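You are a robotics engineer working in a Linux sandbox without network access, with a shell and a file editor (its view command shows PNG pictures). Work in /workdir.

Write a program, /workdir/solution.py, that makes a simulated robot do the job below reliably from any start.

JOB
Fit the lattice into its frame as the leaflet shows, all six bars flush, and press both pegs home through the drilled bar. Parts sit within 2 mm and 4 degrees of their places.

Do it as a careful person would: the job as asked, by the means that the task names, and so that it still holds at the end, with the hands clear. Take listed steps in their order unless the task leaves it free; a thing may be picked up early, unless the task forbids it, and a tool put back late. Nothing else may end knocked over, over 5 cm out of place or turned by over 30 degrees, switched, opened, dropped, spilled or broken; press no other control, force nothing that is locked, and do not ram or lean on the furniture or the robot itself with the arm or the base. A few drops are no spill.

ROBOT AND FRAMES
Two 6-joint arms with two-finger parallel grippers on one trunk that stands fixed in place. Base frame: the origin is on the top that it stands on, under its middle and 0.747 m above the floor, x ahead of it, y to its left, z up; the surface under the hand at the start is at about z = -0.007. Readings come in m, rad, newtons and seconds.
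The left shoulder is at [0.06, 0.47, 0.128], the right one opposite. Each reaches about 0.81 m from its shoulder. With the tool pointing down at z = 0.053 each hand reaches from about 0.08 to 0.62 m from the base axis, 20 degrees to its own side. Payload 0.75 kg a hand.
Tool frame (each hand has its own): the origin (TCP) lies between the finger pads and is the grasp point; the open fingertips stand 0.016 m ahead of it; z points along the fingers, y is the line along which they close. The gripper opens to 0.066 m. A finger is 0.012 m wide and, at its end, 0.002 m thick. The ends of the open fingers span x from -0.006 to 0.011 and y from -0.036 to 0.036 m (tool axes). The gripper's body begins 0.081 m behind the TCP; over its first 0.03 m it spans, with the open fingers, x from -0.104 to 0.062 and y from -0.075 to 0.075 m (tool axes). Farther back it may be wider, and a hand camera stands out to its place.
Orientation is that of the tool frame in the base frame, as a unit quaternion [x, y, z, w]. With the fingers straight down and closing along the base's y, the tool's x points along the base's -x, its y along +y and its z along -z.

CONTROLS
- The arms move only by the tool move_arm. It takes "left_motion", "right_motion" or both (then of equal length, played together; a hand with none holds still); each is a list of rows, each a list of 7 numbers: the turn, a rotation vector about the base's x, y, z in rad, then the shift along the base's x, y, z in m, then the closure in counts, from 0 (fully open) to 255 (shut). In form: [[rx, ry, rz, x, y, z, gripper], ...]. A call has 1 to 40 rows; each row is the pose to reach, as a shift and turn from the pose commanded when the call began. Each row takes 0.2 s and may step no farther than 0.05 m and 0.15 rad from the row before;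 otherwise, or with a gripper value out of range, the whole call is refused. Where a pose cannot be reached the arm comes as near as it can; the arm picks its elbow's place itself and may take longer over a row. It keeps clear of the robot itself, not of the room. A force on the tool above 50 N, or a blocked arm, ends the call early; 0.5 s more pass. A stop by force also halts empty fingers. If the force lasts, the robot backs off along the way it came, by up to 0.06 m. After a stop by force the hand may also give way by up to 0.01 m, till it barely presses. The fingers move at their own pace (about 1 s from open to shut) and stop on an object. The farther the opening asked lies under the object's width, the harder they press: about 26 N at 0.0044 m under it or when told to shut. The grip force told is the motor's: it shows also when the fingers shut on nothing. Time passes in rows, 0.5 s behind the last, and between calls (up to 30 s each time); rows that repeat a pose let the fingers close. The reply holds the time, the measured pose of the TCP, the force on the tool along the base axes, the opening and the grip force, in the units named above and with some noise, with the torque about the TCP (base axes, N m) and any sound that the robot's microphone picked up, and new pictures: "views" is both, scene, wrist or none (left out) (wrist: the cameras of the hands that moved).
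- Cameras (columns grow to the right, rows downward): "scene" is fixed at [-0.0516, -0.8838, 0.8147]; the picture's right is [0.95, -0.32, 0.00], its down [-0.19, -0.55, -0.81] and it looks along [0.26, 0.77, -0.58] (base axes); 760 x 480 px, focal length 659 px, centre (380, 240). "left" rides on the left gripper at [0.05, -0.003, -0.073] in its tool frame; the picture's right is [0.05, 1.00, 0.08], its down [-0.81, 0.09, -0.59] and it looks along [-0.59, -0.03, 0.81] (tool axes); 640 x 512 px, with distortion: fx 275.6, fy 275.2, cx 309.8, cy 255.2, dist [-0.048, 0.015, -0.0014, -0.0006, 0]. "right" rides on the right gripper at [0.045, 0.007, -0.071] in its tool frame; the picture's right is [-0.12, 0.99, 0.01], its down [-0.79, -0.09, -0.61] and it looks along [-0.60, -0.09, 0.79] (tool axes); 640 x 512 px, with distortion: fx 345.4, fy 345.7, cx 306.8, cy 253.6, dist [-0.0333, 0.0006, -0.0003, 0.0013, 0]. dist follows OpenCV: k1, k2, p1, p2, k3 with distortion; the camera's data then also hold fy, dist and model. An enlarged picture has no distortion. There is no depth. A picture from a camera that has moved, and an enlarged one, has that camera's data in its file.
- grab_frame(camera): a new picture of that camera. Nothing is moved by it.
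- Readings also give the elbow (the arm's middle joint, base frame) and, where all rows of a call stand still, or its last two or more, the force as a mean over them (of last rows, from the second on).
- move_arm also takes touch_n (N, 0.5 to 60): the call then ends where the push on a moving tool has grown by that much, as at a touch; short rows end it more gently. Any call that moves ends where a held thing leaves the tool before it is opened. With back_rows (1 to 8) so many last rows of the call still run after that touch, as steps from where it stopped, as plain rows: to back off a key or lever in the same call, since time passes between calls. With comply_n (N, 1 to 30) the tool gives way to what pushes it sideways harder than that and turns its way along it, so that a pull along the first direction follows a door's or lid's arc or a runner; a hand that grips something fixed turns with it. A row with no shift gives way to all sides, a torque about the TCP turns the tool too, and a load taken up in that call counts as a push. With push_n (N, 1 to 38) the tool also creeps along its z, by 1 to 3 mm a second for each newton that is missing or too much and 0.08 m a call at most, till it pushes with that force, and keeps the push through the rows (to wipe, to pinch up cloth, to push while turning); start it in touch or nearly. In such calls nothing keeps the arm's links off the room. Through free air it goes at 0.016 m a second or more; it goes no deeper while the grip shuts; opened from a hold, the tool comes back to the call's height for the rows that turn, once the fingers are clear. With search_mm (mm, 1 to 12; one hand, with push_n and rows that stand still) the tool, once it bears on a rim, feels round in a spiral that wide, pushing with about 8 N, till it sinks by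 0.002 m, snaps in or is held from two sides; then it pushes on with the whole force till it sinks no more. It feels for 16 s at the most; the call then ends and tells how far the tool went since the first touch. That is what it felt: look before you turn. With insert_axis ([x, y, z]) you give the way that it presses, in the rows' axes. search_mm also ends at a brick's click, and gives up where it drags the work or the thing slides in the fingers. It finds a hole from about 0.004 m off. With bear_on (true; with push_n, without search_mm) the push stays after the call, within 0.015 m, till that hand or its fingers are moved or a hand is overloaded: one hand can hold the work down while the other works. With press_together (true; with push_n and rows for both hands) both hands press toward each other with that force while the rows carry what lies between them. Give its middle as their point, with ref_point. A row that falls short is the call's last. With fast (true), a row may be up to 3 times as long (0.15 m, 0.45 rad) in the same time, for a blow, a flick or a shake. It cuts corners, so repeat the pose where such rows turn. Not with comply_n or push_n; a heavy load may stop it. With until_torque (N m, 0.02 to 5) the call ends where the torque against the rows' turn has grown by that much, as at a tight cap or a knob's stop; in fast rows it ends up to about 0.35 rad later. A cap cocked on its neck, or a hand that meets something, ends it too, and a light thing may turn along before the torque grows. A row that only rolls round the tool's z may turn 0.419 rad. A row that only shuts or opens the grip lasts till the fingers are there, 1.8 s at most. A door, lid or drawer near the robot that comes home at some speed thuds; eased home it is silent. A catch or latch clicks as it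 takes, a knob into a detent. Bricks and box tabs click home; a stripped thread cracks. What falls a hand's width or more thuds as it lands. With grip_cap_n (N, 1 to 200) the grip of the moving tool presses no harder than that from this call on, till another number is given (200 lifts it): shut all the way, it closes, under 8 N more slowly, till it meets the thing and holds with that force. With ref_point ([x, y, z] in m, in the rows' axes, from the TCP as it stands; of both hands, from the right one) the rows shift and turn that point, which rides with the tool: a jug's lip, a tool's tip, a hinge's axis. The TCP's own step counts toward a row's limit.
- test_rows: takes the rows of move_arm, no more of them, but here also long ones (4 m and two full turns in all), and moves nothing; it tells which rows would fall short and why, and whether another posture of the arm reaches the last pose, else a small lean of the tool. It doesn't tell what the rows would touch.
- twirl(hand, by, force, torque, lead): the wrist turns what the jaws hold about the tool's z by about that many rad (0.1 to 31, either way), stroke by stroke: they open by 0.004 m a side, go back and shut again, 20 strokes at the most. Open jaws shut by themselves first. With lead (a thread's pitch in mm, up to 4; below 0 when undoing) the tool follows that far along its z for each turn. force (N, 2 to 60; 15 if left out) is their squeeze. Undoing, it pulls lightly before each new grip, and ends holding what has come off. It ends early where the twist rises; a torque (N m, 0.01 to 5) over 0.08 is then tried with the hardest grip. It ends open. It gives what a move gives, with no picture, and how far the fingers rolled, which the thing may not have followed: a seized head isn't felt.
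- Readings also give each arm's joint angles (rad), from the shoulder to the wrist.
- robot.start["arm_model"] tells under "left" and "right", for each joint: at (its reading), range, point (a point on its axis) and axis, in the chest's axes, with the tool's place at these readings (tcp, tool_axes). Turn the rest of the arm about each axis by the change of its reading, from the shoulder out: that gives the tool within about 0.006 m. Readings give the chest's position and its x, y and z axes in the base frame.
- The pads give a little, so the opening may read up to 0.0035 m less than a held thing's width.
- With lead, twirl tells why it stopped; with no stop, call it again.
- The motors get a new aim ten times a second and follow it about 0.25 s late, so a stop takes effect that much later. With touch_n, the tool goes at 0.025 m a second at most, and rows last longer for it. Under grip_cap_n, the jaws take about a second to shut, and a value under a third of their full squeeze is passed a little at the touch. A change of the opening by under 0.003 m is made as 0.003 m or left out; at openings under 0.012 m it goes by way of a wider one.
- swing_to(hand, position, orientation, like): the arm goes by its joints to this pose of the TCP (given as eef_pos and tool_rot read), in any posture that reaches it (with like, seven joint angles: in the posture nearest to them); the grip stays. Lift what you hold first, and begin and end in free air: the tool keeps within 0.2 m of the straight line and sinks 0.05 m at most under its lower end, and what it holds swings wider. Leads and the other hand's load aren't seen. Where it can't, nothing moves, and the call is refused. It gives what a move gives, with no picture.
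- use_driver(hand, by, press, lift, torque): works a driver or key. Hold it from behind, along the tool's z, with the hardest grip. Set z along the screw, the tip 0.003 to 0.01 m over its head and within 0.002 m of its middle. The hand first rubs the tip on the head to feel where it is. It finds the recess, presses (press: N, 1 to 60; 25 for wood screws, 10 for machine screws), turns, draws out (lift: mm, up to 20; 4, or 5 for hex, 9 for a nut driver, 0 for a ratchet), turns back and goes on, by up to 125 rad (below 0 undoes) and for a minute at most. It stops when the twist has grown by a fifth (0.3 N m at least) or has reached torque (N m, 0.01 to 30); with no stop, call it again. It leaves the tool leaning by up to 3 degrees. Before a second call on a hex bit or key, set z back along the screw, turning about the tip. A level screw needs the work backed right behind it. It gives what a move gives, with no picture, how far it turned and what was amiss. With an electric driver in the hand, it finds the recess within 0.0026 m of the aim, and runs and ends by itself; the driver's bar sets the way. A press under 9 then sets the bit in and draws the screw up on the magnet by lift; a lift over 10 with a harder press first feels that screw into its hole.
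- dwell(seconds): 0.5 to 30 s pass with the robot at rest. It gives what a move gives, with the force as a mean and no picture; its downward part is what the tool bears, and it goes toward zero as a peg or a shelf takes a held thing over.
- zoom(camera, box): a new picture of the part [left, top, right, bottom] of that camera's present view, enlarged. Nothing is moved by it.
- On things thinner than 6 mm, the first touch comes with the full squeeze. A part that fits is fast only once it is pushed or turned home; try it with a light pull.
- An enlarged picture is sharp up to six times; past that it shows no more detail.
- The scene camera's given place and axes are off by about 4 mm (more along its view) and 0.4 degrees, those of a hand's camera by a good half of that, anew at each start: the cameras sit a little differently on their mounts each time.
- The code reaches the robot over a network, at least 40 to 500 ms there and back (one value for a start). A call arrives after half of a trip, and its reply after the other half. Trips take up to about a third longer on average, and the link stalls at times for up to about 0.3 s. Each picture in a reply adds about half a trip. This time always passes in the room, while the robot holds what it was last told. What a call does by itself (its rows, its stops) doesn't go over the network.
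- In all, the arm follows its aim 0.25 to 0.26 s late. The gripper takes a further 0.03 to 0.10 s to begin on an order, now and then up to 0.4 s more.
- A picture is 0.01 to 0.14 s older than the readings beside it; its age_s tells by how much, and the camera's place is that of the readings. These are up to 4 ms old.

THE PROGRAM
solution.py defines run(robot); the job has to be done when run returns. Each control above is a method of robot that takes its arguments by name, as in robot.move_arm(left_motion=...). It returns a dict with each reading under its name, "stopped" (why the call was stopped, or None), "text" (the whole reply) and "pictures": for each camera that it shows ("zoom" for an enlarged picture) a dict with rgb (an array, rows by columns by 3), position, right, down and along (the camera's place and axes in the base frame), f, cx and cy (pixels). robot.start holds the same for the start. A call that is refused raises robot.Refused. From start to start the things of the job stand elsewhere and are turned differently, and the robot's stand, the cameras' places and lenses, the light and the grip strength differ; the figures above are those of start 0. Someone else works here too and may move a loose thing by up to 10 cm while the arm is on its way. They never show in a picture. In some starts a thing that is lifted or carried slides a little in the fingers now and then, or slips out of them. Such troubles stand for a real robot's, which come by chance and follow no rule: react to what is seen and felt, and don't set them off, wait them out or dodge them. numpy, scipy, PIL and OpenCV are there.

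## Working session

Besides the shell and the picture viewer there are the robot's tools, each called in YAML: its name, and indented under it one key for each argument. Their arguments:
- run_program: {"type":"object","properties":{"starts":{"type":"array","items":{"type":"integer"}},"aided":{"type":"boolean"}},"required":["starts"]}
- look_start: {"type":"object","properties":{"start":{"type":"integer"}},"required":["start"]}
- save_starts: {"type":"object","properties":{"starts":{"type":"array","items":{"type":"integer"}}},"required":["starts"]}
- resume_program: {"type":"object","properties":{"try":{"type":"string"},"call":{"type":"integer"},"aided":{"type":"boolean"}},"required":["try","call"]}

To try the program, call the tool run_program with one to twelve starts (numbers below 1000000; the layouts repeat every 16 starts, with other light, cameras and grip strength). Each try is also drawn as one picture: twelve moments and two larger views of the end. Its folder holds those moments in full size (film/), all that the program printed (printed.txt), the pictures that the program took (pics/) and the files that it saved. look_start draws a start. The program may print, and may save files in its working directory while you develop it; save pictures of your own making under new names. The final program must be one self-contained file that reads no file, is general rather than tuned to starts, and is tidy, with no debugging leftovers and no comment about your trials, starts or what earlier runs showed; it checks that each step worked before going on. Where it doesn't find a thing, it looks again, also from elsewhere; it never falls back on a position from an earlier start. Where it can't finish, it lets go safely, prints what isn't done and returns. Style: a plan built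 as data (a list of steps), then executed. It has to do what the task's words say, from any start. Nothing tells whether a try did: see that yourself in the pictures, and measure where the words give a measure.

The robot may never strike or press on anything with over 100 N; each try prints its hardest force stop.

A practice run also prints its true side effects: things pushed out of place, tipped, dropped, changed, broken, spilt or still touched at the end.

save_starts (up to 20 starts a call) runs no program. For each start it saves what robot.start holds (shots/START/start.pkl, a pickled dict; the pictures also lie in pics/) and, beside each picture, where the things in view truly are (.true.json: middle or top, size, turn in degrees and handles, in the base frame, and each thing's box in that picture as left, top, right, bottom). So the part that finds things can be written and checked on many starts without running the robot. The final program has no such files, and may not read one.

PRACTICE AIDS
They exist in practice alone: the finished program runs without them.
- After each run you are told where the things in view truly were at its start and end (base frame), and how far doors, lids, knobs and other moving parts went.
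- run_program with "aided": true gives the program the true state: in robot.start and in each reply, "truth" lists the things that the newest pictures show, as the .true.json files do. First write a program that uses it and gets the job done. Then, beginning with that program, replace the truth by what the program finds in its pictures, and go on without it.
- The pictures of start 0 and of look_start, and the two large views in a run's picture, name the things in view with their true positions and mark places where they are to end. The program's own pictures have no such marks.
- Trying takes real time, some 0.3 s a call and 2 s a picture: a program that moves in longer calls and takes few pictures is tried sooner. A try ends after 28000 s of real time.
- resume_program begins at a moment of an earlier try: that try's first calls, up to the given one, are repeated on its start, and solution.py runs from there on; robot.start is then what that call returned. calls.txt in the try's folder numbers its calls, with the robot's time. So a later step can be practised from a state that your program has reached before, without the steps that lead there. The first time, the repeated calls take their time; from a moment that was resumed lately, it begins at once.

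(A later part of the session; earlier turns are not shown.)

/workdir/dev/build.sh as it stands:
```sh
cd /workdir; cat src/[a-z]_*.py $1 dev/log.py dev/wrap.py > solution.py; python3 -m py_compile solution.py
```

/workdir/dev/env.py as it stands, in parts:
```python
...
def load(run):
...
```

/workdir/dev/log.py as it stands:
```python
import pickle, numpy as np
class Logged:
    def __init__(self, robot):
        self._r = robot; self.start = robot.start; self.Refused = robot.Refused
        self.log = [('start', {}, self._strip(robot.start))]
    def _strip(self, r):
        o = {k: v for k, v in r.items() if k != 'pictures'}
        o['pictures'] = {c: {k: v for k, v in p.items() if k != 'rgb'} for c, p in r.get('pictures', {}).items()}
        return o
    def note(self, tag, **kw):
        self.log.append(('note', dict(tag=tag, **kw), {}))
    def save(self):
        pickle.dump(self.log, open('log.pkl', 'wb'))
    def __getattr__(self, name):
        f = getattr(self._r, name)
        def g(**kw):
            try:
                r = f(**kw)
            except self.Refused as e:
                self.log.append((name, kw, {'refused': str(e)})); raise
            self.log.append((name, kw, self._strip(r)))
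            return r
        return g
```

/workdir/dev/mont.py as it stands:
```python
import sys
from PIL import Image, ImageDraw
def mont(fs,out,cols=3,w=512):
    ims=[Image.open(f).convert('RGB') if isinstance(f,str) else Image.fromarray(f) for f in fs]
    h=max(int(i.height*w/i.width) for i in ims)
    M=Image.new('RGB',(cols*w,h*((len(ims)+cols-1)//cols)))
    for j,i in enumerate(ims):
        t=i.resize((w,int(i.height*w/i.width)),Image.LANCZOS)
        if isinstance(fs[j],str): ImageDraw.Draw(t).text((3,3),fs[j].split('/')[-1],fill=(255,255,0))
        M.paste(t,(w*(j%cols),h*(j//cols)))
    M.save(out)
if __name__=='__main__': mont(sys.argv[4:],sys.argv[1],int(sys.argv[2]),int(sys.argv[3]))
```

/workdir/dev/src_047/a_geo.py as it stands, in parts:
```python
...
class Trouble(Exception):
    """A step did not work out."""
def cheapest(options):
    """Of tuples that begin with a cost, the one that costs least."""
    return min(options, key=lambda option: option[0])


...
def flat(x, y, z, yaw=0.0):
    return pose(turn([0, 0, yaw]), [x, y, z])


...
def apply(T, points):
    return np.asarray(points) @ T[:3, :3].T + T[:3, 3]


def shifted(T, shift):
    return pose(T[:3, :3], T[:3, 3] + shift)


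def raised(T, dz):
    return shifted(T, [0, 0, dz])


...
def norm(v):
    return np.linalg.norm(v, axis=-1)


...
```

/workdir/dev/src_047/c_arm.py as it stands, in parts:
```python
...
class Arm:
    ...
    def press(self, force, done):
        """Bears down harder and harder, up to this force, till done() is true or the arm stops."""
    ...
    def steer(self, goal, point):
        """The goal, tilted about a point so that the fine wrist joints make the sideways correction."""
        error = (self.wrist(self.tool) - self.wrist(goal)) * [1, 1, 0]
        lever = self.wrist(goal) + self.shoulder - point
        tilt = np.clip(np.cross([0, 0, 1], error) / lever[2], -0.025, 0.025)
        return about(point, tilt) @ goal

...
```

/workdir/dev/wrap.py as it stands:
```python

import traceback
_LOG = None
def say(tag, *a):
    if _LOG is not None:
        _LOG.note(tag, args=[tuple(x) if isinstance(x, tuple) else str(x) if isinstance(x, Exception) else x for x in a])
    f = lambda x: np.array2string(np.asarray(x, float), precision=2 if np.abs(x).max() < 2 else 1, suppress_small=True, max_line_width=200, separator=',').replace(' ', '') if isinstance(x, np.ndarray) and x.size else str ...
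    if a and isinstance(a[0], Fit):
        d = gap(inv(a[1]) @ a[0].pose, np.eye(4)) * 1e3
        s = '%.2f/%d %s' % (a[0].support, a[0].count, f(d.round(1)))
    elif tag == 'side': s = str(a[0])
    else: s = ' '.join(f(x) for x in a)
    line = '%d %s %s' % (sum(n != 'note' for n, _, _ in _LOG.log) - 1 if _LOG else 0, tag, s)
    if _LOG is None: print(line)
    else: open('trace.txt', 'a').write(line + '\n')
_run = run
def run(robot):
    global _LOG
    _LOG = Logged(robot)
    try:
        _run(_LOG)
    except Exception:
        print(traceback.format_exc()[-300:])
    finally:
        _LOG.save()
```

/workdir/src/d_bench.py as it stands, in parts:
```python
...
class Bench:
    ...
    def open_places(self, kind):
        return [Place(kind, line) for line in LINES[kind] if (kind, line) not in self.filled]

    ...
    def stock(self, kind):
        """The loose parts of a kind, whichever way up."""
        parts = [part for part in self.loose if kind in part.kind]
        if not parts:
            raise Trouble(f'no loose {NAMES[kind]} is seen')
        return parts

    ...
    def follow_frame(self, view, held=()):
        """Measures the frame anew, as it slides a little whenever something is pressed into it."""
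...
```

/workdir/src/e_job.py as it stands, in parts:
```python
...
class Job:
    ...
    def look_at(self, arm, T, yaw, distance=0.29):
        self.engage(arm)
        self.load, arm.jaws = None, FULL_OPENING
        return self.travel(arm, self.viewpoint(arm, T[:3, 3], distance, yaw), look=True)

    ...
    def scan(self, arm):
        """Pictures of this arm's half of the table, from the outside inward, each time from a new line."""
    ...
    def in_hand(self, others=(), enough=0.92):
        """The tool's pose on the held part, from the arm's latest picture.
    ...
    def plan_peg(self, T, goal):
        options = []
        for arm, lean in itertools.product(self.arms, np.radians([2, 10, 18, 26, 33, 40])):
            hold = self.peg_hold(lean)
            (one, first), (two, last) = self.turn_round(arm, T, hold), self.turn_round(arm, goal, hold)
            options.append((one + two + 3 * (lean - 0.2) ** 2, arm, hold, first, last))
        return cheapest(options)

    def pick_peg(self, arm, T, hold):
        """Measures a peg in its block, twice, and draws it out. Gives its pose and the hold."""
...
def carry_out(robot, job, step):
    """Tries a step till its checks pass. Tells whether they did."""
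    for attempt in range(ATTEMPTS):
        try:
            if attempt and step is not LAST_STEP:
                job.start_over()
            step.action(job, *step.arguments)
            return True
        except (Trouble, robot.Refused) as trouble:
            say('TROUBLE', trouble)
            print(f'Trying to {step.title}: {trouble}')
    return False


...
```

View /workdir/v/m.png

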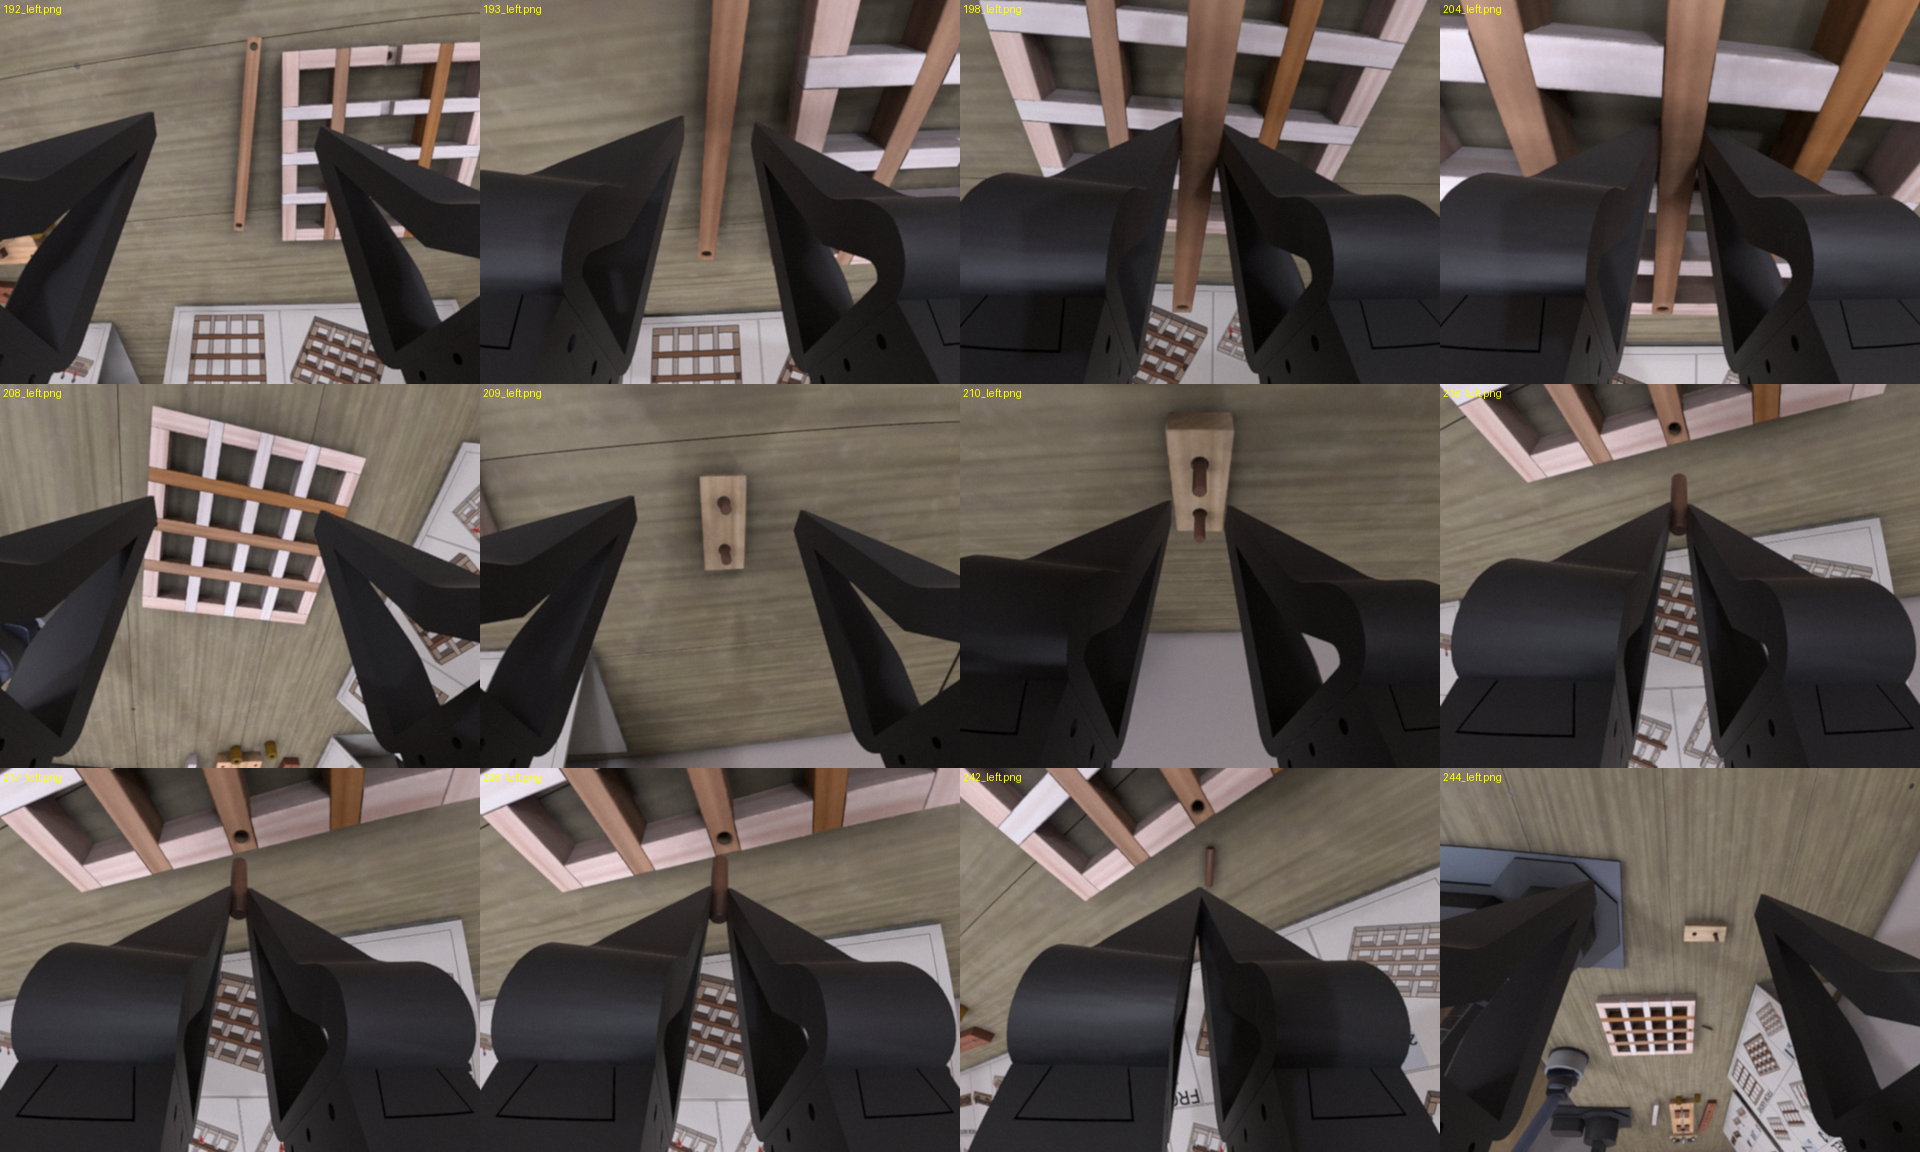

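```bash
cd /workdir && cat > dev/probe.py <<'EOF'
import numpy as np
def run(robot):
    r = robot.grab_frame(camera='left')
    t = r.get('truth') or []
    t = t if isinstance(t, list) else t['things']
    for x in t:
        if any(k in x['name'] for k in ('peg', 'drill', 'frame')):
            print({k: v for k, v in x.items() if k != 'box'})
    print({k: robot.start[k] for k in robot.start if k.startswith('left_')})
    raise SystemError('probe only')
EOF
cp dev/probe.py solution.py; python3 - <<'EOF'
import pickle
L=pickle.load(open('runs/048_start166/log.pkl','rb')); k=-1
for n,kw,o in L:
    if n=='note': continue
    k+=1
    if k in (149,153,154):
        t=o.get('truth') or []; t=t if isinstance(t,list) else t['things']
        print(k,[x for x in t if 'peg' in x['name'] or 'frame' in x['name']])
EOF
```

```text
149 [{'name': 'lattice frame', 'centre': [0.238, 0.17, 0.003], 'size': [0.219, 0.219, 0.021], 'yaw': -177.0, 'tilt': 0, 'foot_top_z': [-0.008, 0.014]}, {'name': 'dark peg', 'centre': [0.338, 0.175, 0.051], 'size': [0.007, 0.007, 0.032], 'yaw': -32.0, 'tilt': 2, 'foot_top_z': [0.035, 0.067]}, {'name': 'dark peg', 'centre': [0.335, 0.47, 0.018], 'size': [0.007, 0.007, 0.032], 'yaw': 68.0, 'tilt': 0, 'foot_top_z': [0.002, 0.033]}, {'name': 'peg block', 'centre': [0.317, 0.469, 0.002], 'size': [0.074, 0.033, 0.019], 'yaw': 4.0, 'tilt': 0, 'foot_top_z': [-0.008, 0.011]}]
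153 [{'name': 'lattice frame', 'centre': [0.238, 0.17, 0.003], 'size': [0.219, 0.219, 0.021], 'yaw': -177.0, 'tilt': 0, 'foot_top_z': [-0.008, 0.014]}, {'name': 'dark peg', 'centre': [0.337, 0.176, 0.033], 'size': [0.007, 0.007, 0.032], 'yaw': -32.0, 'tilt': 1, 'foot_top_z': [0.017, 0.049]}, {'name': 'dark peg', 'centre': [0.335, 0.47, 0.018], 'size': [0.007, 0.007, 0.032], 'yaw': 68.0, 'tilt': 0, 'foot_top_z': [0.002, 0.033]}, {'name': 'peg block', 'centre': [0.317, 0.469, 0.002], 'size': [0.074, 0.033, 0.019], 'yaw': 4.0, 'tilt': 0, 'foot_top_z': [-0.008, 0.011]}]
154 [{'name': 'lattice frame', 'centre': [0.238, 0.17, 0.003], 'size': [0.219, 0.219, 0.021], 'yaw': -177.0, 'tilt': 0, 'foot_top_z': [-0.008, 0.014]}, {'name': 'dark peg', 'centre': [0.338, 0.175, 0.023], 'size': [0.007, 0.007, 0.032], 'yaw': -32.0, 'tilt': 4, 'foot_top_z': [0.007, 0.039]}, {'name': 'dark peg', 'centre': [0.335, 0.47, 0.018], 'size': [0.007, 0.007, 0.032], 'yaw': 68.0, 'tilt': 0, 'foot_top_z': [0.002, 0.033]}, {'name': 'peg block', 'centre': [0.317, 0.469, 0.002], 'size': [0.074, 0.033, 0.019], 'yaw': 4.0, 'tilt': 0, 'foot_top_z': [-0.008, 0.011]}]
```

resume_program:
  try: "047_start166"
  call: 184
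  aided: true

```text
start 166: the program crashed; ended at 505 s after 1 calls; force stops 0; side effects: lt peg0 is still touched; picture: runs/049_start166/film.png
truly, at the start (base frame, m): lattice frame middle [0.234, 0.168, 0.003], turned -176.0 degrees; pale lattice bar middle [0.319, 0.313, 0.003], turned 4.0 degrees; pale lattice bar middle [0.257, 0.59, 0.003], turned 20.0 degrees; pale lattice bar middle [0.277, -0.05, 0.003], turned 176.0 degrees; brown lattice bar middle [0.321, -0.124, 0.003], turned 8.0 degrees; drilled lattice bar middle [0.287, -0.183, 0.003], turned -180.0 degrees; brown lattice bar middle [0.349, 0.379, 0.003], turned 4.0 degrees; dark peg middle [0.298, 0.467, 0.018], turned 22.0 degrees; dark peg middle [0.335, 0.47, 0.018], turned 69.0 degrees; guide bar middle [0.48, -0.445, 0.001], turned -88.0 degrees; peg block middle [0.317, 0.469, 0.002], turned 4.0 degrees; short rail blank middle [0.264, -0.393, 0.003], turned -90.0 degrees; bush block middle [0.408, -0.663, 0.003], turned 7.0 degrees; brass spacer middle [0.345, -0.267, 0.004], turned -131.0 degrees; drill jig leaflet middle [0.659, -0.402, 0.128], turned -82.0 degrees; brass spacer middle [0.41, -0.245, 0.004], turned -46.0 degrees
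truly, at the end (base frame, m): lattice frame middle [0.235, 0.167, 0.003], turned -176.0 degrees; pale lattice bar middle [0.235, 0.167, 0.003], turned -86.0 degrees; pale lattice bar middle [0.285, 0.171, 0.003], turned -86.0 degrees; pale lattice bar middle [0.185, 0.163, 0.003], turned 94.0 degrees; brown lattice bar middle [0.239, 0.117, 0.003], turned 4.0 degrees; drilled lattice bar middle [0.235, 0.167, 0.003], turned -176.0 degrees; brown lattice bar middle [0.231, 0.217, 0.003], turned 4.0 degrees; dark peg middle [0.335, 0.175, 0.033], turned -4.0 degrees; dark peg middle [0.334, 0.47, 0.018], turned 68.0 degrees; lattice leaflet middle [0.568, 0.132, 0.128], turned -85.0 degrees; short rail blank middle [0.264, -0.393, 0.003], turned -90.0 degrees; peg block middle [0.315, 0.469, 0.002], turned 4.0 degrees; brass spacer middle [0.345, -0.267, 0.004], turned -131.0 degrees; guide bar middle [0.48, -0.445, 0.001], turned -88.0 degrees; brass spacer middle [0.41, -0.245, 0.004], turned -46.0 degrees; bush block middle [0.408, -0.663, 0.003], turned 7.0 degrees
{'name': 'lattice frame', 'centre': [0.235, 0.167, 0.003], 'size': [0.219, 0.219, 0.021], 'yaw': -176.0, 'tilt': 0, 'foot_top_z': [-0.008, 0.014]}
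{'name': 'drilled lattice bar', 'centre': [0.235, 0.167, 0.003], 'size': [0.219, 0.014, 0.021], 'yaw': -176.0, 'tilt': 0, 'foot_top_z': [-0.008, 0.014]}
{'name': 'dark peg', 'centre': [0.335, 0.175, 0.033], 'size': [0.007, 0.007, 0.032], 'yaw': -4.0, 'tilt': 0, 'foot_top_z': [0.017, 0.048]}
{'name': 'dark peg', 'centre': [0.334, 0.47, 0.018], 'size': [0.007, 0.007, 0.032], 'yaw': 68.0, 'tilt': 0, 'foot_top_z': [0.002, 0.033]}
{'name': 'peg block', 'centre': [0.315, 0.469, 0.002], 'size': [0.074, 0.033, 0.019], 'yaw': 4.0, 'tilt': 0, 'foot_top_z': [-0.008, 0.011]}
{'left_eef_pos': [0.332, 0.1761, 0.0562], 'left_tool_rot': [0.129, 0.98, -0.026, 0.149], 'left_ft_force': [-1.6, 2.6, -3.4], 'left_torque': [-0.03, -0.07, 0.06], 'left_opening': 0.0062, 'left_gripper_force': 20.5, 'left_joint angles': [0.909, 0.147, 0.0, 2.025, -0.257, 0.735, 0.819], 'left_elbow': [0.1232, 0.389, 0.4161]}
Traceback (most recent call last):
  File "solution.py", line 10, in run
    raise SystemError('probe only')
SystemError: probe only
```

```bash
cd /workdir && cat > dev/probe.py <<'EOF'
def run(robot):
    r = robot.grab_frame(camera='left')
    print({k[5:]: robot.start[k] for k in ('left_eef_pos', 'left_ft_force', 'left_opening')})
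    for x in r['truth'] if isinstance(r['truth'], list) else r['truth']['things']:
        if 'dark peg' in x['name']: print(x['centre'], x['yaw'], x['tilt'])
EOF
cp dev/probe.py solution.py
```

```text
(no output)
```

resume_program:
  try: "047_start166"
  call: 185
  aided: true

```text
start 166: the program ran to its end; ended at 507 s after 1 calls; force stops 0; side effects: lt peg0 is still touched; picture: runs/050_start166/film.png
truly, at the start (base frame, m): lattice frame middle [0.234, 0.168, 0.003], turned -176.0 degrees; pale lattice bar middle [0.319, 0.313, 0.003], turned 4.0 degrees; pale lattice bar middle [0.257, 0.59, 0.003], turned 20.0 degrees; pale lattice bar middle [0.277, -0.05, 0.003], turned 176.0 degrees; brown lattice bar middle [0.321, -0.124, 0.003], turned 8.0 degrees; drilled lattice bar middle [0.287, -0.183, 0.003], turned -180.0 degrees; brown lattice bar middle [0.349, 0.379, 0.003], turned 4.0 degrees; dark peg middle [0.298, 0.467, 0.018], turned 22.0 degrees; dark peg middle [0.335, 0.47, 0.018], turned 69.0 degrees; guide bar middle [0.48, -0.445, 0.001], turned -88.0 degrees; peg block middle [0.317, 0.469, 0.002], turned 4.0 degrees; short rail blank middle [0.264, -0.393, 0.003], turned -90.0 degrees; bush block middle [0.408, -0.663, 0.003], turned 7.0 degrees; brass spacer middle [0.345, -0.267, 0.004], turned -131.0 degrees; drill jig leaflet middle [0.659, -0.402, 0.128], turned -82.0 degrees; brass spacer middle [0.41, -0.245, 0.004], turned -46.0 degrees
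truly, at the end (base frame, m): lattice frame middle [0.235, 0.167, 0.003], turned -176.0 degrees; pale lattice bar middle [0.235, 0.167, 0.003], turned -86.0 degrees; pale lattice bar middle [0.285, 0.171, 0.003], turned -86.0 degrees; pale lattice bar middle [0.185, 0.163, 0.003], turned 94.0 degrees; brown lattice bar middle [0.239, 0.117, 0.003], turned 4.0 degrees; drilled lattice bar middle [0.235, 0.167, 0.003], turned -176.0 degrees; brown lattice bar middle [0.231, 0.217, 0.003], turned 4.0 degrees; dark peg middle [0.336, 0.173, 0.029], turned -3.0 degrees; dark peg middle [0.334, 0.47, 0.018], turned 68.0 degrees; lattice leaflet middle [0.568, 0.132, 0.128], turned -85.0 degrees; short rail blank middle [0.264, -0.393, 0.003], turned -90.0 degrees; peg block middle [0.315, 0.469, 0.002], turned 4.0 degrees; brass spacer middle [0.345, -0.267, 0.004], turned -131.0 degrees; guide bar middle [0.48, -0.445, 0.001], turned -88.0 degrees; brass spacer middle [0.41, -0.245, 0.004], turned -46.0 degrees; bush block middle [0.408, -0.663, 0.003], turned 7.0 degrees
{'eef_pos': [0.3338, 0.1737, 0.0506], 'ft_force': [1.0, 0.6, 9.7], 'opening': 0.0062}
[0.336, 0.173, 0.029] -3.0 6
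[0.334, 0.47, 0.018] 68.0 0
```

resume_program:
  try: "047_start166"
  call: 194
  aided: true

```text
start 166: the program ran to its end; ended at 521 s after 1 calls; force stops 0; side effects: lt peg0 is still touched; picture: runs/051_start166/film.png
truly, at the start (base frame, m): lattice frame middle [0.234, 0.168, 0.003], turned -176.0 degrees; pale lattice bar middle [0.319, 0.313, 0.003], turned 4.0 degrees; pale lattice bar middle [0.257, 0.59, 0.003], turned 20.0 degrees; pale lattice bar middle [0.277, -0.05, 0.003], turned 176.0 degrees; brown lattice bar middle [0.321, -0.124, 0.003], turned 8.0 degrees; drilled lattice bar middle [0.287, -0.183, 0.003], turned -180.0 degrees; brown lattice bar middle [0.349, 0.379, 0.003], turned 4.0 degrees; dark peg middle [0.298, 0.467, 0.018], turned 22.0 degrees; dark peg middle [0.335, 0.47, 0.018], turned 69.0 degrees; guide bar middle [0.48, -0.445, 0.001], turned -88.0 degrees; peg block middle [0.317, 0.469, 0.002], turned 4.0 degrees; short rail blank middle [0.264, -0.393, 0.003], turned -90.0 degrees; bush block middle [0.408, -0.663, 0.003], turned 7.0 degrees; brass spacer middle [0.345, -0.267, 0.004], turned -131.0 degrees; drill jig leaflet middle [0.659, -0.402, 0.128], turned -82.0 degrees; brass spacer middle [0.41, -0.245, 0.004], turned -46.0 degrees
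truly, at the end (base frame, m): lattice frame middle [0.235, 0.167, 0.003], turned -176.0 degrees; pale lattice bar middle [0.235, 0.167, 0.003], turned -86.0 degrees; pale lattice bar middle [0.285, 0.171, 0.003], turned -86.0 degrees; pale lattice bar middle [0.185, 0.163, 0.003], turned 95.0 degrees; brown lattice bar middle [0.239, 0.117, 0.003], turned 4.0 degrees; drilled lattice bar middle [0.235, 0.167, 0.003], turned -175.0 degrees; brown lattice bar middle [0.231, 0.217, 0.003], turned 4.0 degrees; dark peg middle [0.334, 0.174, 0.029], turned -3.0 degrees; dark peg middle [0.334, 0.47, 0.018], turned 68.0 degrees; lattice leaflet middle [0.568, 0.132, 0.128], turned -85.0 degrees; short rail blank middle [0.264, -0.393, 0.003], turned -90.0 degrees; peg block middle [0.315, 0.469, 0.002], turned 4.0 degrees; brass spacer middle [0.345, -0.267, 0.004], turned -131.0 degrees; guide bar middle [0.48, -0.445, 0.001], turned -88.0 degrees; brass spacer middle [0.41, -0.245, 0.004], turned -46.0 degrees; bush block middle [0.408, -0.663, 0.003], turned 7.0 degrees
{'eef_pos': [0.3326, 0.1751, 0.0509], 'ft_force': [1.5, -1.9, 6.1], 'opening': 0.0062}
[0.334, 0.174, 0.029] -3.0 8
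[0.334, 0.47, 0.018] 68.0 0
```

resume_program:
  try: "047_start166"
  call: 195
  aided: true

```text
start 166: the program ran to its end; ended at 523 s after 1 calls; force stops 0; side effects: lt peg0 is still touched; picture: runs/052_start166/film.png
truly, at the start (base frame, m): lattice frame middle [0.234, 0.168, 0.003], turned -176.0 degrees; pale lattice bar middle [0.319, 0.313, 0.003], turned 4.0 degrees; pale lattice bar middle [0.257, 0.59, 0.003], turned 20.0 degrees; pale lattice bar middle [0.277, -0.05, 0.003], turned 176.0 degrees; brown lattice bar middle [0.321, -0.124, 0.003], turned 8.0 degrees; drilled lattice bar middle [0.287, -0.183, 0.003], turned -180.0 degrees; brown lattice bar middle [0.349, 0.379, 0.003], turned 4.0 degrees; dark peg middle [0.298, 0.467, 0.018], turned 22.0 degrees; dark peg middle [0.335, 0.47, 0.018], turned 69.0 degrees; guide bar middle [0.48, -0.445, 0.001], turned -88.0 degrees; peg block middle [0.317, 0.469, 0.002], turned 4.0 degrees; short rail blank middle [0.264, -0.393, 0.003], turned -90.0 degrees; bush block middle [0.408, -0.663, 0.003], turned 7.0 degrees; brass spacer middle [0.345, -0.267, 0.004], turned -131.0 degrees; drill jig leaflet middle [0.659, -0.402, 0.128], turned -82.0 degrees; brass spacer middle [0.41, -0.245, 0.004], turned -46.0 degrees
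truly, at the end (base frame, m): lattice frame middle [0.235, 0.167, 0.003], turned -176.0 degrees; pale lattice bar middle [0.235, 0.167, 0.003], turned -86.0 degrees; pale lattice bar middle [0.285, 0.171, 0.003], turned -86.0 degrees; pale lattice bar middle [0.185, 0.163, 0.003], turned 95.0 degrees; brown lattice bar middle [0.239, 0.117, 0.003], turned 4.0 degrees; drilled lattice bar middle [0.235, 0.167, 0.003], turned -176.0 degrees; brown lattice bar middle [0.231, 0.217, 0.003], turned 4.0 degrees; dark peg middle [0.337, 0.174, 0.029], turned 0.0 degrees; dark peg middle [0.334, 0.47, 0.018], turned 68.0 degrees; lattice leaflet middle [0.568, 0.132, 0.128], turned -85.0 degrees; short rail blank middle [0.264, -0.393, 0.003], turned -90.0 degrees; peg block middle [0.315, 0.469, 0.002], turned 4.0 degrees; brass spacer middle [0.345, -0.267, 0.004], turned -131.0 degrees; guide bar middle [0.48, -0.445, 0.001], turned -88.0 degrees; brass spacer middle [0.41, -0.245, 0.004], turned -46.0 degrees; bush block middle [0.408, -0.663, 0.003], turned 7.0 degrees
{'eef_pos': [0.3362, 0.1742, 0.0447], 'ft_force': [0.8, 0.1, 10.1], 'opening': 0.0062}
[0.337, 0.174, 0.029] 0.0 20
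[0.334, 0.47, 0.018] 68.0 0
```

```bash
cd /workdir && cp dev/final_047.py solution.py && python3 - <<'EOF'
import glob,re
rows=[]
for f in sorted(glob.glob('runs/0[3-4]*/trace.txt')):
    L=open(f).read().splitlines(); n=0
    for i,l in enumerate(L):
        w=l.split()
        if len(w)>2 and w[1]=='in':
            k=i-1; n=0
            while L[k].split()[1]=='over': k-=1; n+=1
            nxt=L[i+1].split() if i+1<len(L) else ['','']
            rows.append((f.split('/')[1],n,L[i-1].split()[2],w[2],w[3],nxt[2:] if nxt[1]=='sunk' else 'MISS'))
print(len(rows))
import numpy as np
z=np.array([eval(r[3])[2] for r in rows]); print(np.sort(z).round(1))
s=np.array([eval(r[5][0])[2] for r in rows if r[5]!='MISS']); print(np.sort(s).round(1))
for r in rows:
    if eval(r[3])[2]>-6.5 or r[5]=='MISS' or eval(r[5][0])[2]>-14: print(*r)
print(np.bincount([r[1] for r in rows]))
EOF
```

```text
108
[-11.4 -10.9 -10.8 -10.5 -10.4 -10.3 -10.  -10.   -9.9  -9.9  -9.9  -9.9
  -9.9  -9.8  -9.7  -9.5  -9.3  -9.3  -9.2  -9.2  -9.2  -9.1  -9.1  -9.1
  -9.   -9.   -9.   -8.9  -8.9  -8.8  -8.8  -8.8  -8.7  -8.7  -8.7  -8.7
  -8.7  -8.7  -8.6  -8.6  -8.6  -8.6  -8.6  -8.5  -8.5  -8.4  -8.4  -8.4
  -8.4  -8.3  -8.3  -8.3  -8.3  -8.3  -8.2  -8.2  -8.2  -8.2  -8.2  -8.2
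  -8.2  -8.1  -8.1  -8.1  -8.   -8.   -8.   -8.   -7.9  -7.9  -7.9  -7.9
  -7.8  -7.8  -7.8  -7.7  -7.7  -7.7  -7.6  -7.6  -7.6  -7.5  -7.5  -7.4
  -7.4  -7.4  -7.3  -7.3  -7.2  -7.1  -7.1  -7.1  -7.1  -7.   -7.   -7.
  -6.6  -6.5  -6.4  -6.3  -6.1  -5.9  -5.5  -5.5  -4.5  -4.3  -1.3  -1.2]
[-22.2 -21.7 -21.1 -20.9 -20.5 -20.3 -20.2 -20.  -19.5 -19.2 -19.2 -18.9
 -18.8 -18.6 -18.5 -18.5 -18.4 -18.4 -18.4 -18.3 -18.3 -18.2 -18.1 -18.1
 -18.1 -18.1 -18.  -18.  -17.9 -17.9 -17.9 -17.7 -17.6 -17.6 -17.5 -17.4
 -17.3 -17.3 -17.3 -17.2 -17.2 -17.2 -17.2 -17.1 -17.1 -17.1 -17.1 -17.1
 -17.1 -17.1 -17.  -17.  -17.  -17.  -16.9 -16.8 -16.8 -16.8 -16.8 -16.8
 -16.7 -16.7 -16.6 -16.6 -16.6 -16.5 -16.5 -16.5 -16.5 -16.4 -16.4 -16.2
 -16.2 -16.2 -16.2 -16.1 -16.  -15.9 -15.9 -15.9 -15.9 -15.8 -15.7 -15.7
 -15.4 -15.4 -15.2 -15.2 -15.2 -15.1 -15.1 -15.  -15.  -15.  -15.  -14.8
 -14.7 -14.7 -14.6 -14.3 -14.2 -13.9 -13.9 -13.7 -13.7 -11.9]
030_start53 3 [0.19,0.53,1.64] [0.9,-0.3,-7.9] [1.3,-1.8,3.5] ['[1.7,-1.,-13.9]', '[-1.9,2.4,12.2]']
030_start57 6 [-0.3,1.37,0.45] [-0.04,-1.35,-1.2] [0.5,0.,6.8] MISS
031_start54 4 [0.47,0.26,1.03] [0.8,0.1,-7.7] [1.3,-1.5,3.9] ['[1.4,-0.4,-13.7]', '[-1.9,1.8,12.9]']
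031_start54 3 [0.1,0.7,3.2] [-0.2,-0.5,-8.2] [0.9,-1.,3.9] ['[-0.4,-1.,-13.9]', '[-1.,1.2,13.9]']
031_start67 3 [0.2,-0.,2.4] [0.,-1.4,-5.5] [1.2,-1.8,2.6] ['[0.8,-1.9,-15.9]', '[-2.3,3.1,9.6]']
033_start14 5 [0.44,-0.35,0.91] [-0.1,-1.8,-6.4] [0.4,-1.9,3.4] ['[0.1,-1.8,-17.4]', '[1.5,-0.7,9.8]']
033_start5 3 [-0.2,-0.3,3.6] [1.3,-1.5,-4.5] [1.1,-1.3,4.6] ['[1.7,-1.2,-14.3]', '[-5.5,7.3,8.1]']
033_start6 3 [0.5,-0.2,3.4] [0.9,-0.9,-8.2] [1.9,-0.7,3.] ['[1.3,-0.8,-13.7]', '[1.4,1.,12.4]']
034_start17 3 [-0.5,-0.2,3.3] [-0.,-0.7,-6.1] [-0.2,-0.3,3.1] ['[0.7,-0.6,-20.2]', '[2.8,-7.2,7.5]']
034_start17 4 [0.58,0.09,1.55] [0.6,-0.3,-5.9] [1.7,-1.5,3.8] ['[0.,0.8,-19.2]', '[-0.8,1.4,6.9]']
034_start24 3 [-0.,-0.2,6.1] [0.5,-2.1,-1.3] [1.,-0.3,5.5] MISS
034_start24 6 [0.5,-1.,6.1] [-0.2,0.4,-5.5] [-0.4,-2.5,2.7] ['[-0.2,0.3,-19.5]', '[1.3,-5.8,7.]']
035_start25 6 [-0.67,-0.03,0.83] [1.9,-2.6,-4.3] [-2.,0.4,8.8] ['[4.5,-6.1,-11.9]', '[3.8,-7.,11.3]']
035_start77 6 [-1.38,-0.8,1.41] [0.8,-1.3,-6.3] [0.6,-1.4,2.8] ['[0.7,-1.,-16.2]', '[0.4,-1.4,9.4]']
[ 0  0  0 58 15 10 25]
```

```bash
cd /workdir && cat runs/0[2-4]*/printed.txt | grep "^Trying" | sed 's/^Trying to //' | grep -i "stopped" | sed 's/the \(left\|right\) arm//' | cut -c1-110 | sort | uniq -c | sort -rn | head -30; echo; grep -l "stopped" runs/0[2-4]*/printed.txt | sed 's/.*start//; s/\/.*//' | sort -n | uniq | tr '\n' ' '; echo; ls -d runs/0[2-4]* | sed 's/.*start//' | sort -n | uniq | wc -l; grep -H "peg.*stopped" runs/0[1-4]*/printed.txt | cut -c1-170
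```

```text
      8 fit the first pale bar:  stopped: stopped in row 4 (left hand): the held thing left the tool; the commanded po
      4 fit the first pale bar:  stopped: stopped in row 1 (left hand): the held thing left the tool; the commanded po
      3 fit the third pale bar:  stopped: stopped in row 6 (right hand): the held thing left the tool; the commanded p
      3 fit the second brown bar:  stopped: stopped in row 1 (right hand): the held thing left the tool; the commanded
      2 fit the second pale bar:  stopped: stopped in row 4 (left hand): the held thing left the tool; the commanded p
      2 fit the second brown bar:  stopped: stopped in row 4 (right hand): the held thing left the tool; the commanded
      2 fit the first pale bar:  stopped: stopped in row 7 (left hand): the held thing left the tool; the commanded po
      2 fit the first brown bar:  stopped: stopped in row 4 (left hand): the held thing left the tool; the commanded p
      1 set the first peg:  stopped: stopped in row 19 (left hand): the held thing left the tool; the commanded pose i
      1 fit the third pale bar:  stopped: stopped in row 4 (right hand): the held thing left the tool; the commanded p
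      1 fit the third pale bar:  stopped: stopped in row 12 (right hand): the held thing left the tool; the commanded 
      1 fit the second pale bar:  stopped: stopped in row 6 (left hand): the held thing left the tool; the commanded p
      1 fit the second brown bar:  stopped: stopped in row 9 (right hand): the held thing left the tool; the commanded
      1 fit the second brown bar:  stopped: stopped in row 6 (right hand): the held thing left the tool; the commanded
      1 fit the second brown bar:  stopped: stopped in row 4 (left hand): the held thing left the tool; the commanded 
      1 fit the first pale bar:  stopped: stopped in row 6 (left hand): the held thing left the tool; the commanded po
      1 fit the first pale bar:  stopped: stopped in row 5 (left hand): the held thing left the tool; the commanded po
      1 fit the first pale bar:  stopped: stopped in row 39 (left hand): the force on the tool passed its limit at 54 
      1 fit the first brown bar:  stopped: stopped in row 1 (left hand): the held thing left the tool; the commanded p
      1 fit the drilled bar:  stopped: stopped in row 5 (right hand): the held thing left the tool; the commanded pose
      1 fit the drilled bar:  stopped: stopped in row 4 (right hand): the held thing left the tool; the commanded pose
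      1 fit the drilled bar:  stopped: stopped in row 4 (left hand): the held thing left the tool; the commanded pose 
      1 fit the drilled bar:  stopped: stopped in row 15 (right hand): the held thing left the tool; the commanded pos

1 7 15 18 24 25 28 29 35 40 45 51 53 55 72 75 79 100 103 110 116 126 129 132 138 140 141 144 160 164 168 40961 391208 
146
runs/019_start5/printed.txt:Trying to press the first peg home: the left arm stopped: stopped in row 3 (left hand): the force on the tool passed its limit at 54 N (the re
runs/019_start5/printed.txt:Trying to press the first peg home: the left arm stopped: stopped in row 6 (left hand): the force on the tool passed its limit at 53 N (the re
runs/019_start5/printed.txt:Trying to press the first peg home: the left arm stopped: stopped in row 4 (left hand): the force on the tool passed its limit at 54 N (the re
runs/019_start5/printed.txt:Trying to press the first peg home: the left arm stopped: stopped in row 4 (left hand): the force on the tool passed its limit at 52 N (the re
runs/047_start168/printed.txt:Trying to set the first peg: the left arm stopped: stopped in row 19 (left hand): the held thing left the tool; the commanded pose is now th
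```

```bash
cd /workdir && ls runs/047_start168/pics | grep png | awk -F_ '$1>=158 && $1<=185' | tr '\n' ' '; cat dev/drop4.py
```

```text
158_left.png 159_left.png 160_left.png 166_left.png 168_left.png 169_left.png 171_left.png 172_left.png 173_left.png 175_right.png 176_right.png 177_right.png 178_right.png 179_right.png 182_left.png 183_left.png 
# practice only: lets one bar go on its way, rolled, to exercise the recovery
_fetch = Job.fetch_bar
FORCED = {(0.234, 0.168): (5, 3, 0.64), (0.313, -0.017): (0, 2, 0.68)}
def _dropping(self, kind, T, goal):
    if not hasattr(self, 'rng'):
        self.rng = np.random.default_rng(int(abs(self.arms[0].bias[0]) * 1e8)); self.which = self.rng.integers(6); self.nth = -1
        self.forced = [v for k, v in FORCED.items() if norm(self.bench.frame[:2, 3] - k) < 0.012]
        if self.forced:
            self.which = self.forced[0][0]
    self.nth += 1
    if self.nth != self.which:
        return _fetch(self, kind, T, goal)
    cost, arm, hold, T, goal = self.plan_bar(T, goal)
    if cost > 5:
        cost, arm, hold, T, goal = self.plan_bar(self.pass_on(kind, T, goal, cost), goal)
    T, hold = self.pick_bar(arm, kind, T, hold)
    way = [S @ hold for S in self.bar_route(T, goal)]
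    line = arm.line(way[-2], way[-1], 0.01)
    over = [i for i, S in enumerate(line) if (np.abs(apply(inv(self.bench.frame), np.linspace(*self.bench.ends(S @ inv(hold)), 20))[:, :2]).max(1) < self.bench.side / 2).any()]
    i = min(int(1.3 * self.rng.random() * over[0]), len(line) - 1)
    roll = self.rng.choice([-1, 1]) * self.rng.uniform(0.3, 0.8)
    if self.forced:
        _, i, roll = self.forced[0]
    S = raised(line[i] @ inv(hold), 0.02)
    arm.go(*way[:-1], line[i], S @ hold, S @ pose(turn([roll, 0, 0])) @ hold, step=0.02)
    arm.grip(0.05)
    raise Trouble('TEST DROP %s %d/%d roll %.2f' % (kind, i, len(line), roll))
Job.fetch_bar = _dropping
del PLAN[7:11]
```

```bash
cd /workdir && python3 dev/mont.py v/m.png 3 560 $(for n in 166_left 173_left 179_right; do echo runs/047_start168/pics/${n}.png; done)
```

```text
(no output)
```

View /workdir/v/m.png

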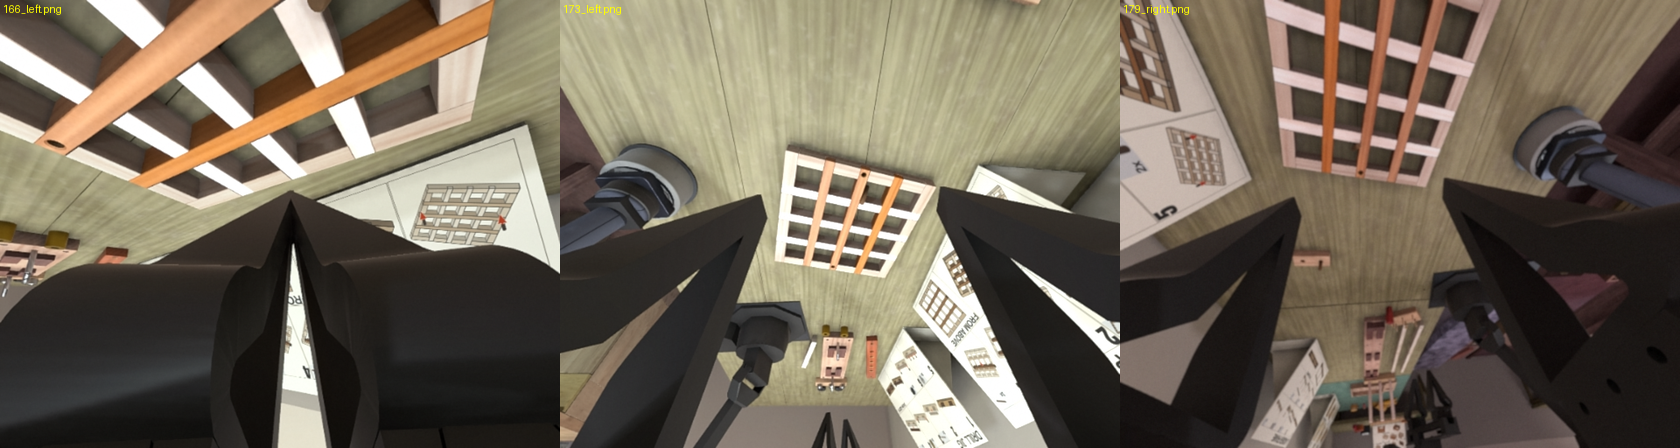

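```bash
cd /workdir && cat > dev/pegdata.py <<'EOF'

# practice only: misses the first hole on purpose, and lets the second peg go on its way
def _enter(self, arm, seat):
    def foot():
        return apply(arm.tool @ inv(hold), [0, 0, -half]) - mouth
    rng = np.random.default_rng(int(abs(self.arms[0].bias[0]) * 1e8))
    bench, half = self.bench, self.bench.shapes['peg'].half[2]
    a = rng.uniform(0, 7, 3)
    offsets = [r * np.array([np.cos(x), np.sin(x)]) for r, x in zip((0.003, 0.0025, 0.0015), a)] + [np.zeros(2)] * 3
    for misses, offset in enumerate(offsets):
        arm.go(raised(bench.frame @ seat, bench.height + 0.02) @ self.load.hold, step=0.005, look=True)
        hold = self.in_hand(enough=0.92 if misses else 0.6)
        bench.follow_frame(arm.view)
        over = bench.frame @ seat @ flat(*offset, bench.height)
        mouth = apply(over, [0, 0, -half])
        for z in (0.008, 0.005, 0.003, 0.002, 0.0015, 0.001):
            arm.go(arm.steer(raised(over, z) @ hold, mouth), step=0.0015)
            say('over', foot() * 1e3)
            if z <= 0.003 and norm(foot()[:2]) < 0.0007:
                break
        arm.go(arm.steer(raised(over, -0.008) @ hold, mouth), step=0.001, touching=True, look=True)
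        say('in', foot() * 1e3, arm.force, hold, bench.frame, mouth)
        deep = foot()[2] < -0.0055
        if deep or misses == 1:
            arm.go(arm.steer(raised(over, 0.006 - bench.height) @ hold, mouth), step=0.002, push=4, look=True)
            say('sunk', foot() * 1e3, arm.force, hold, bench.frame, mouth)
            if deep and foot()[2] < -0.013:
                return arm.press(36, lambda: arm.heard_snap or foot()[2] < -bench.height - 0.004)
        arm.go(raised(arm.tool, 0.02), step=0.003, touching=True)
    raise Trouble('the peg does not go in')
Job.enter_hole = _enter

def _drop(self):
    bench = self.bench
    rng = np.random.default_rng(int(abs(self.arms[0].bias[1]) * 1e8))
    place = bench.open_places('peg')[0]
    cost, arm, hold, T, goal = cheapest(self.plan_peg(part.pose, bench.goal(place)) for part in bench.stock('peg'))
    T, hold = self.pick_peg(arm, T, hold)
    line = arm.line(raised(T, 0.05) @ hold, raised(goal, CARRY_HEIGHT) @ hold, 0.01)
    i = int(len(line) * rng.random() ** 0.6)
    arm.go(line[0], line[max(i - 3, 0)], step=0.02)
    arm.jaws = 0.03
    with contextlib.suppress(Trouble):
        arm.go(line[min(i + 2, len(line) - 1)], step=0.015)
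    at = flat(*line[i][:2, 3], bench.frame[2, 3])
    say('dropped', at[:3, 3], bench.frame, bench.block[0][1], arm.name)
    arm.go(raised(arm.tool, 0.05))
    for yaw, (dx, dy) in zip((0.1, 0.8, 1.5, 2.2), ((-1, 0), (0, 1), (1, 0), (0, -1))):
        self.look_at(arm, shifted(at, [0.06 * dx, 0.06 * dy * arm.sign, 0]), -arm.sign * yaw, 0.22)
    for arm in self.arms:
        self.scan(arm)
PLAN[9:] = [Step('drop', _drop)]
ATTEMPTS = 4
EOF
sh dev/build.sh dev/pegdata.py
```

```text
(no output)
```

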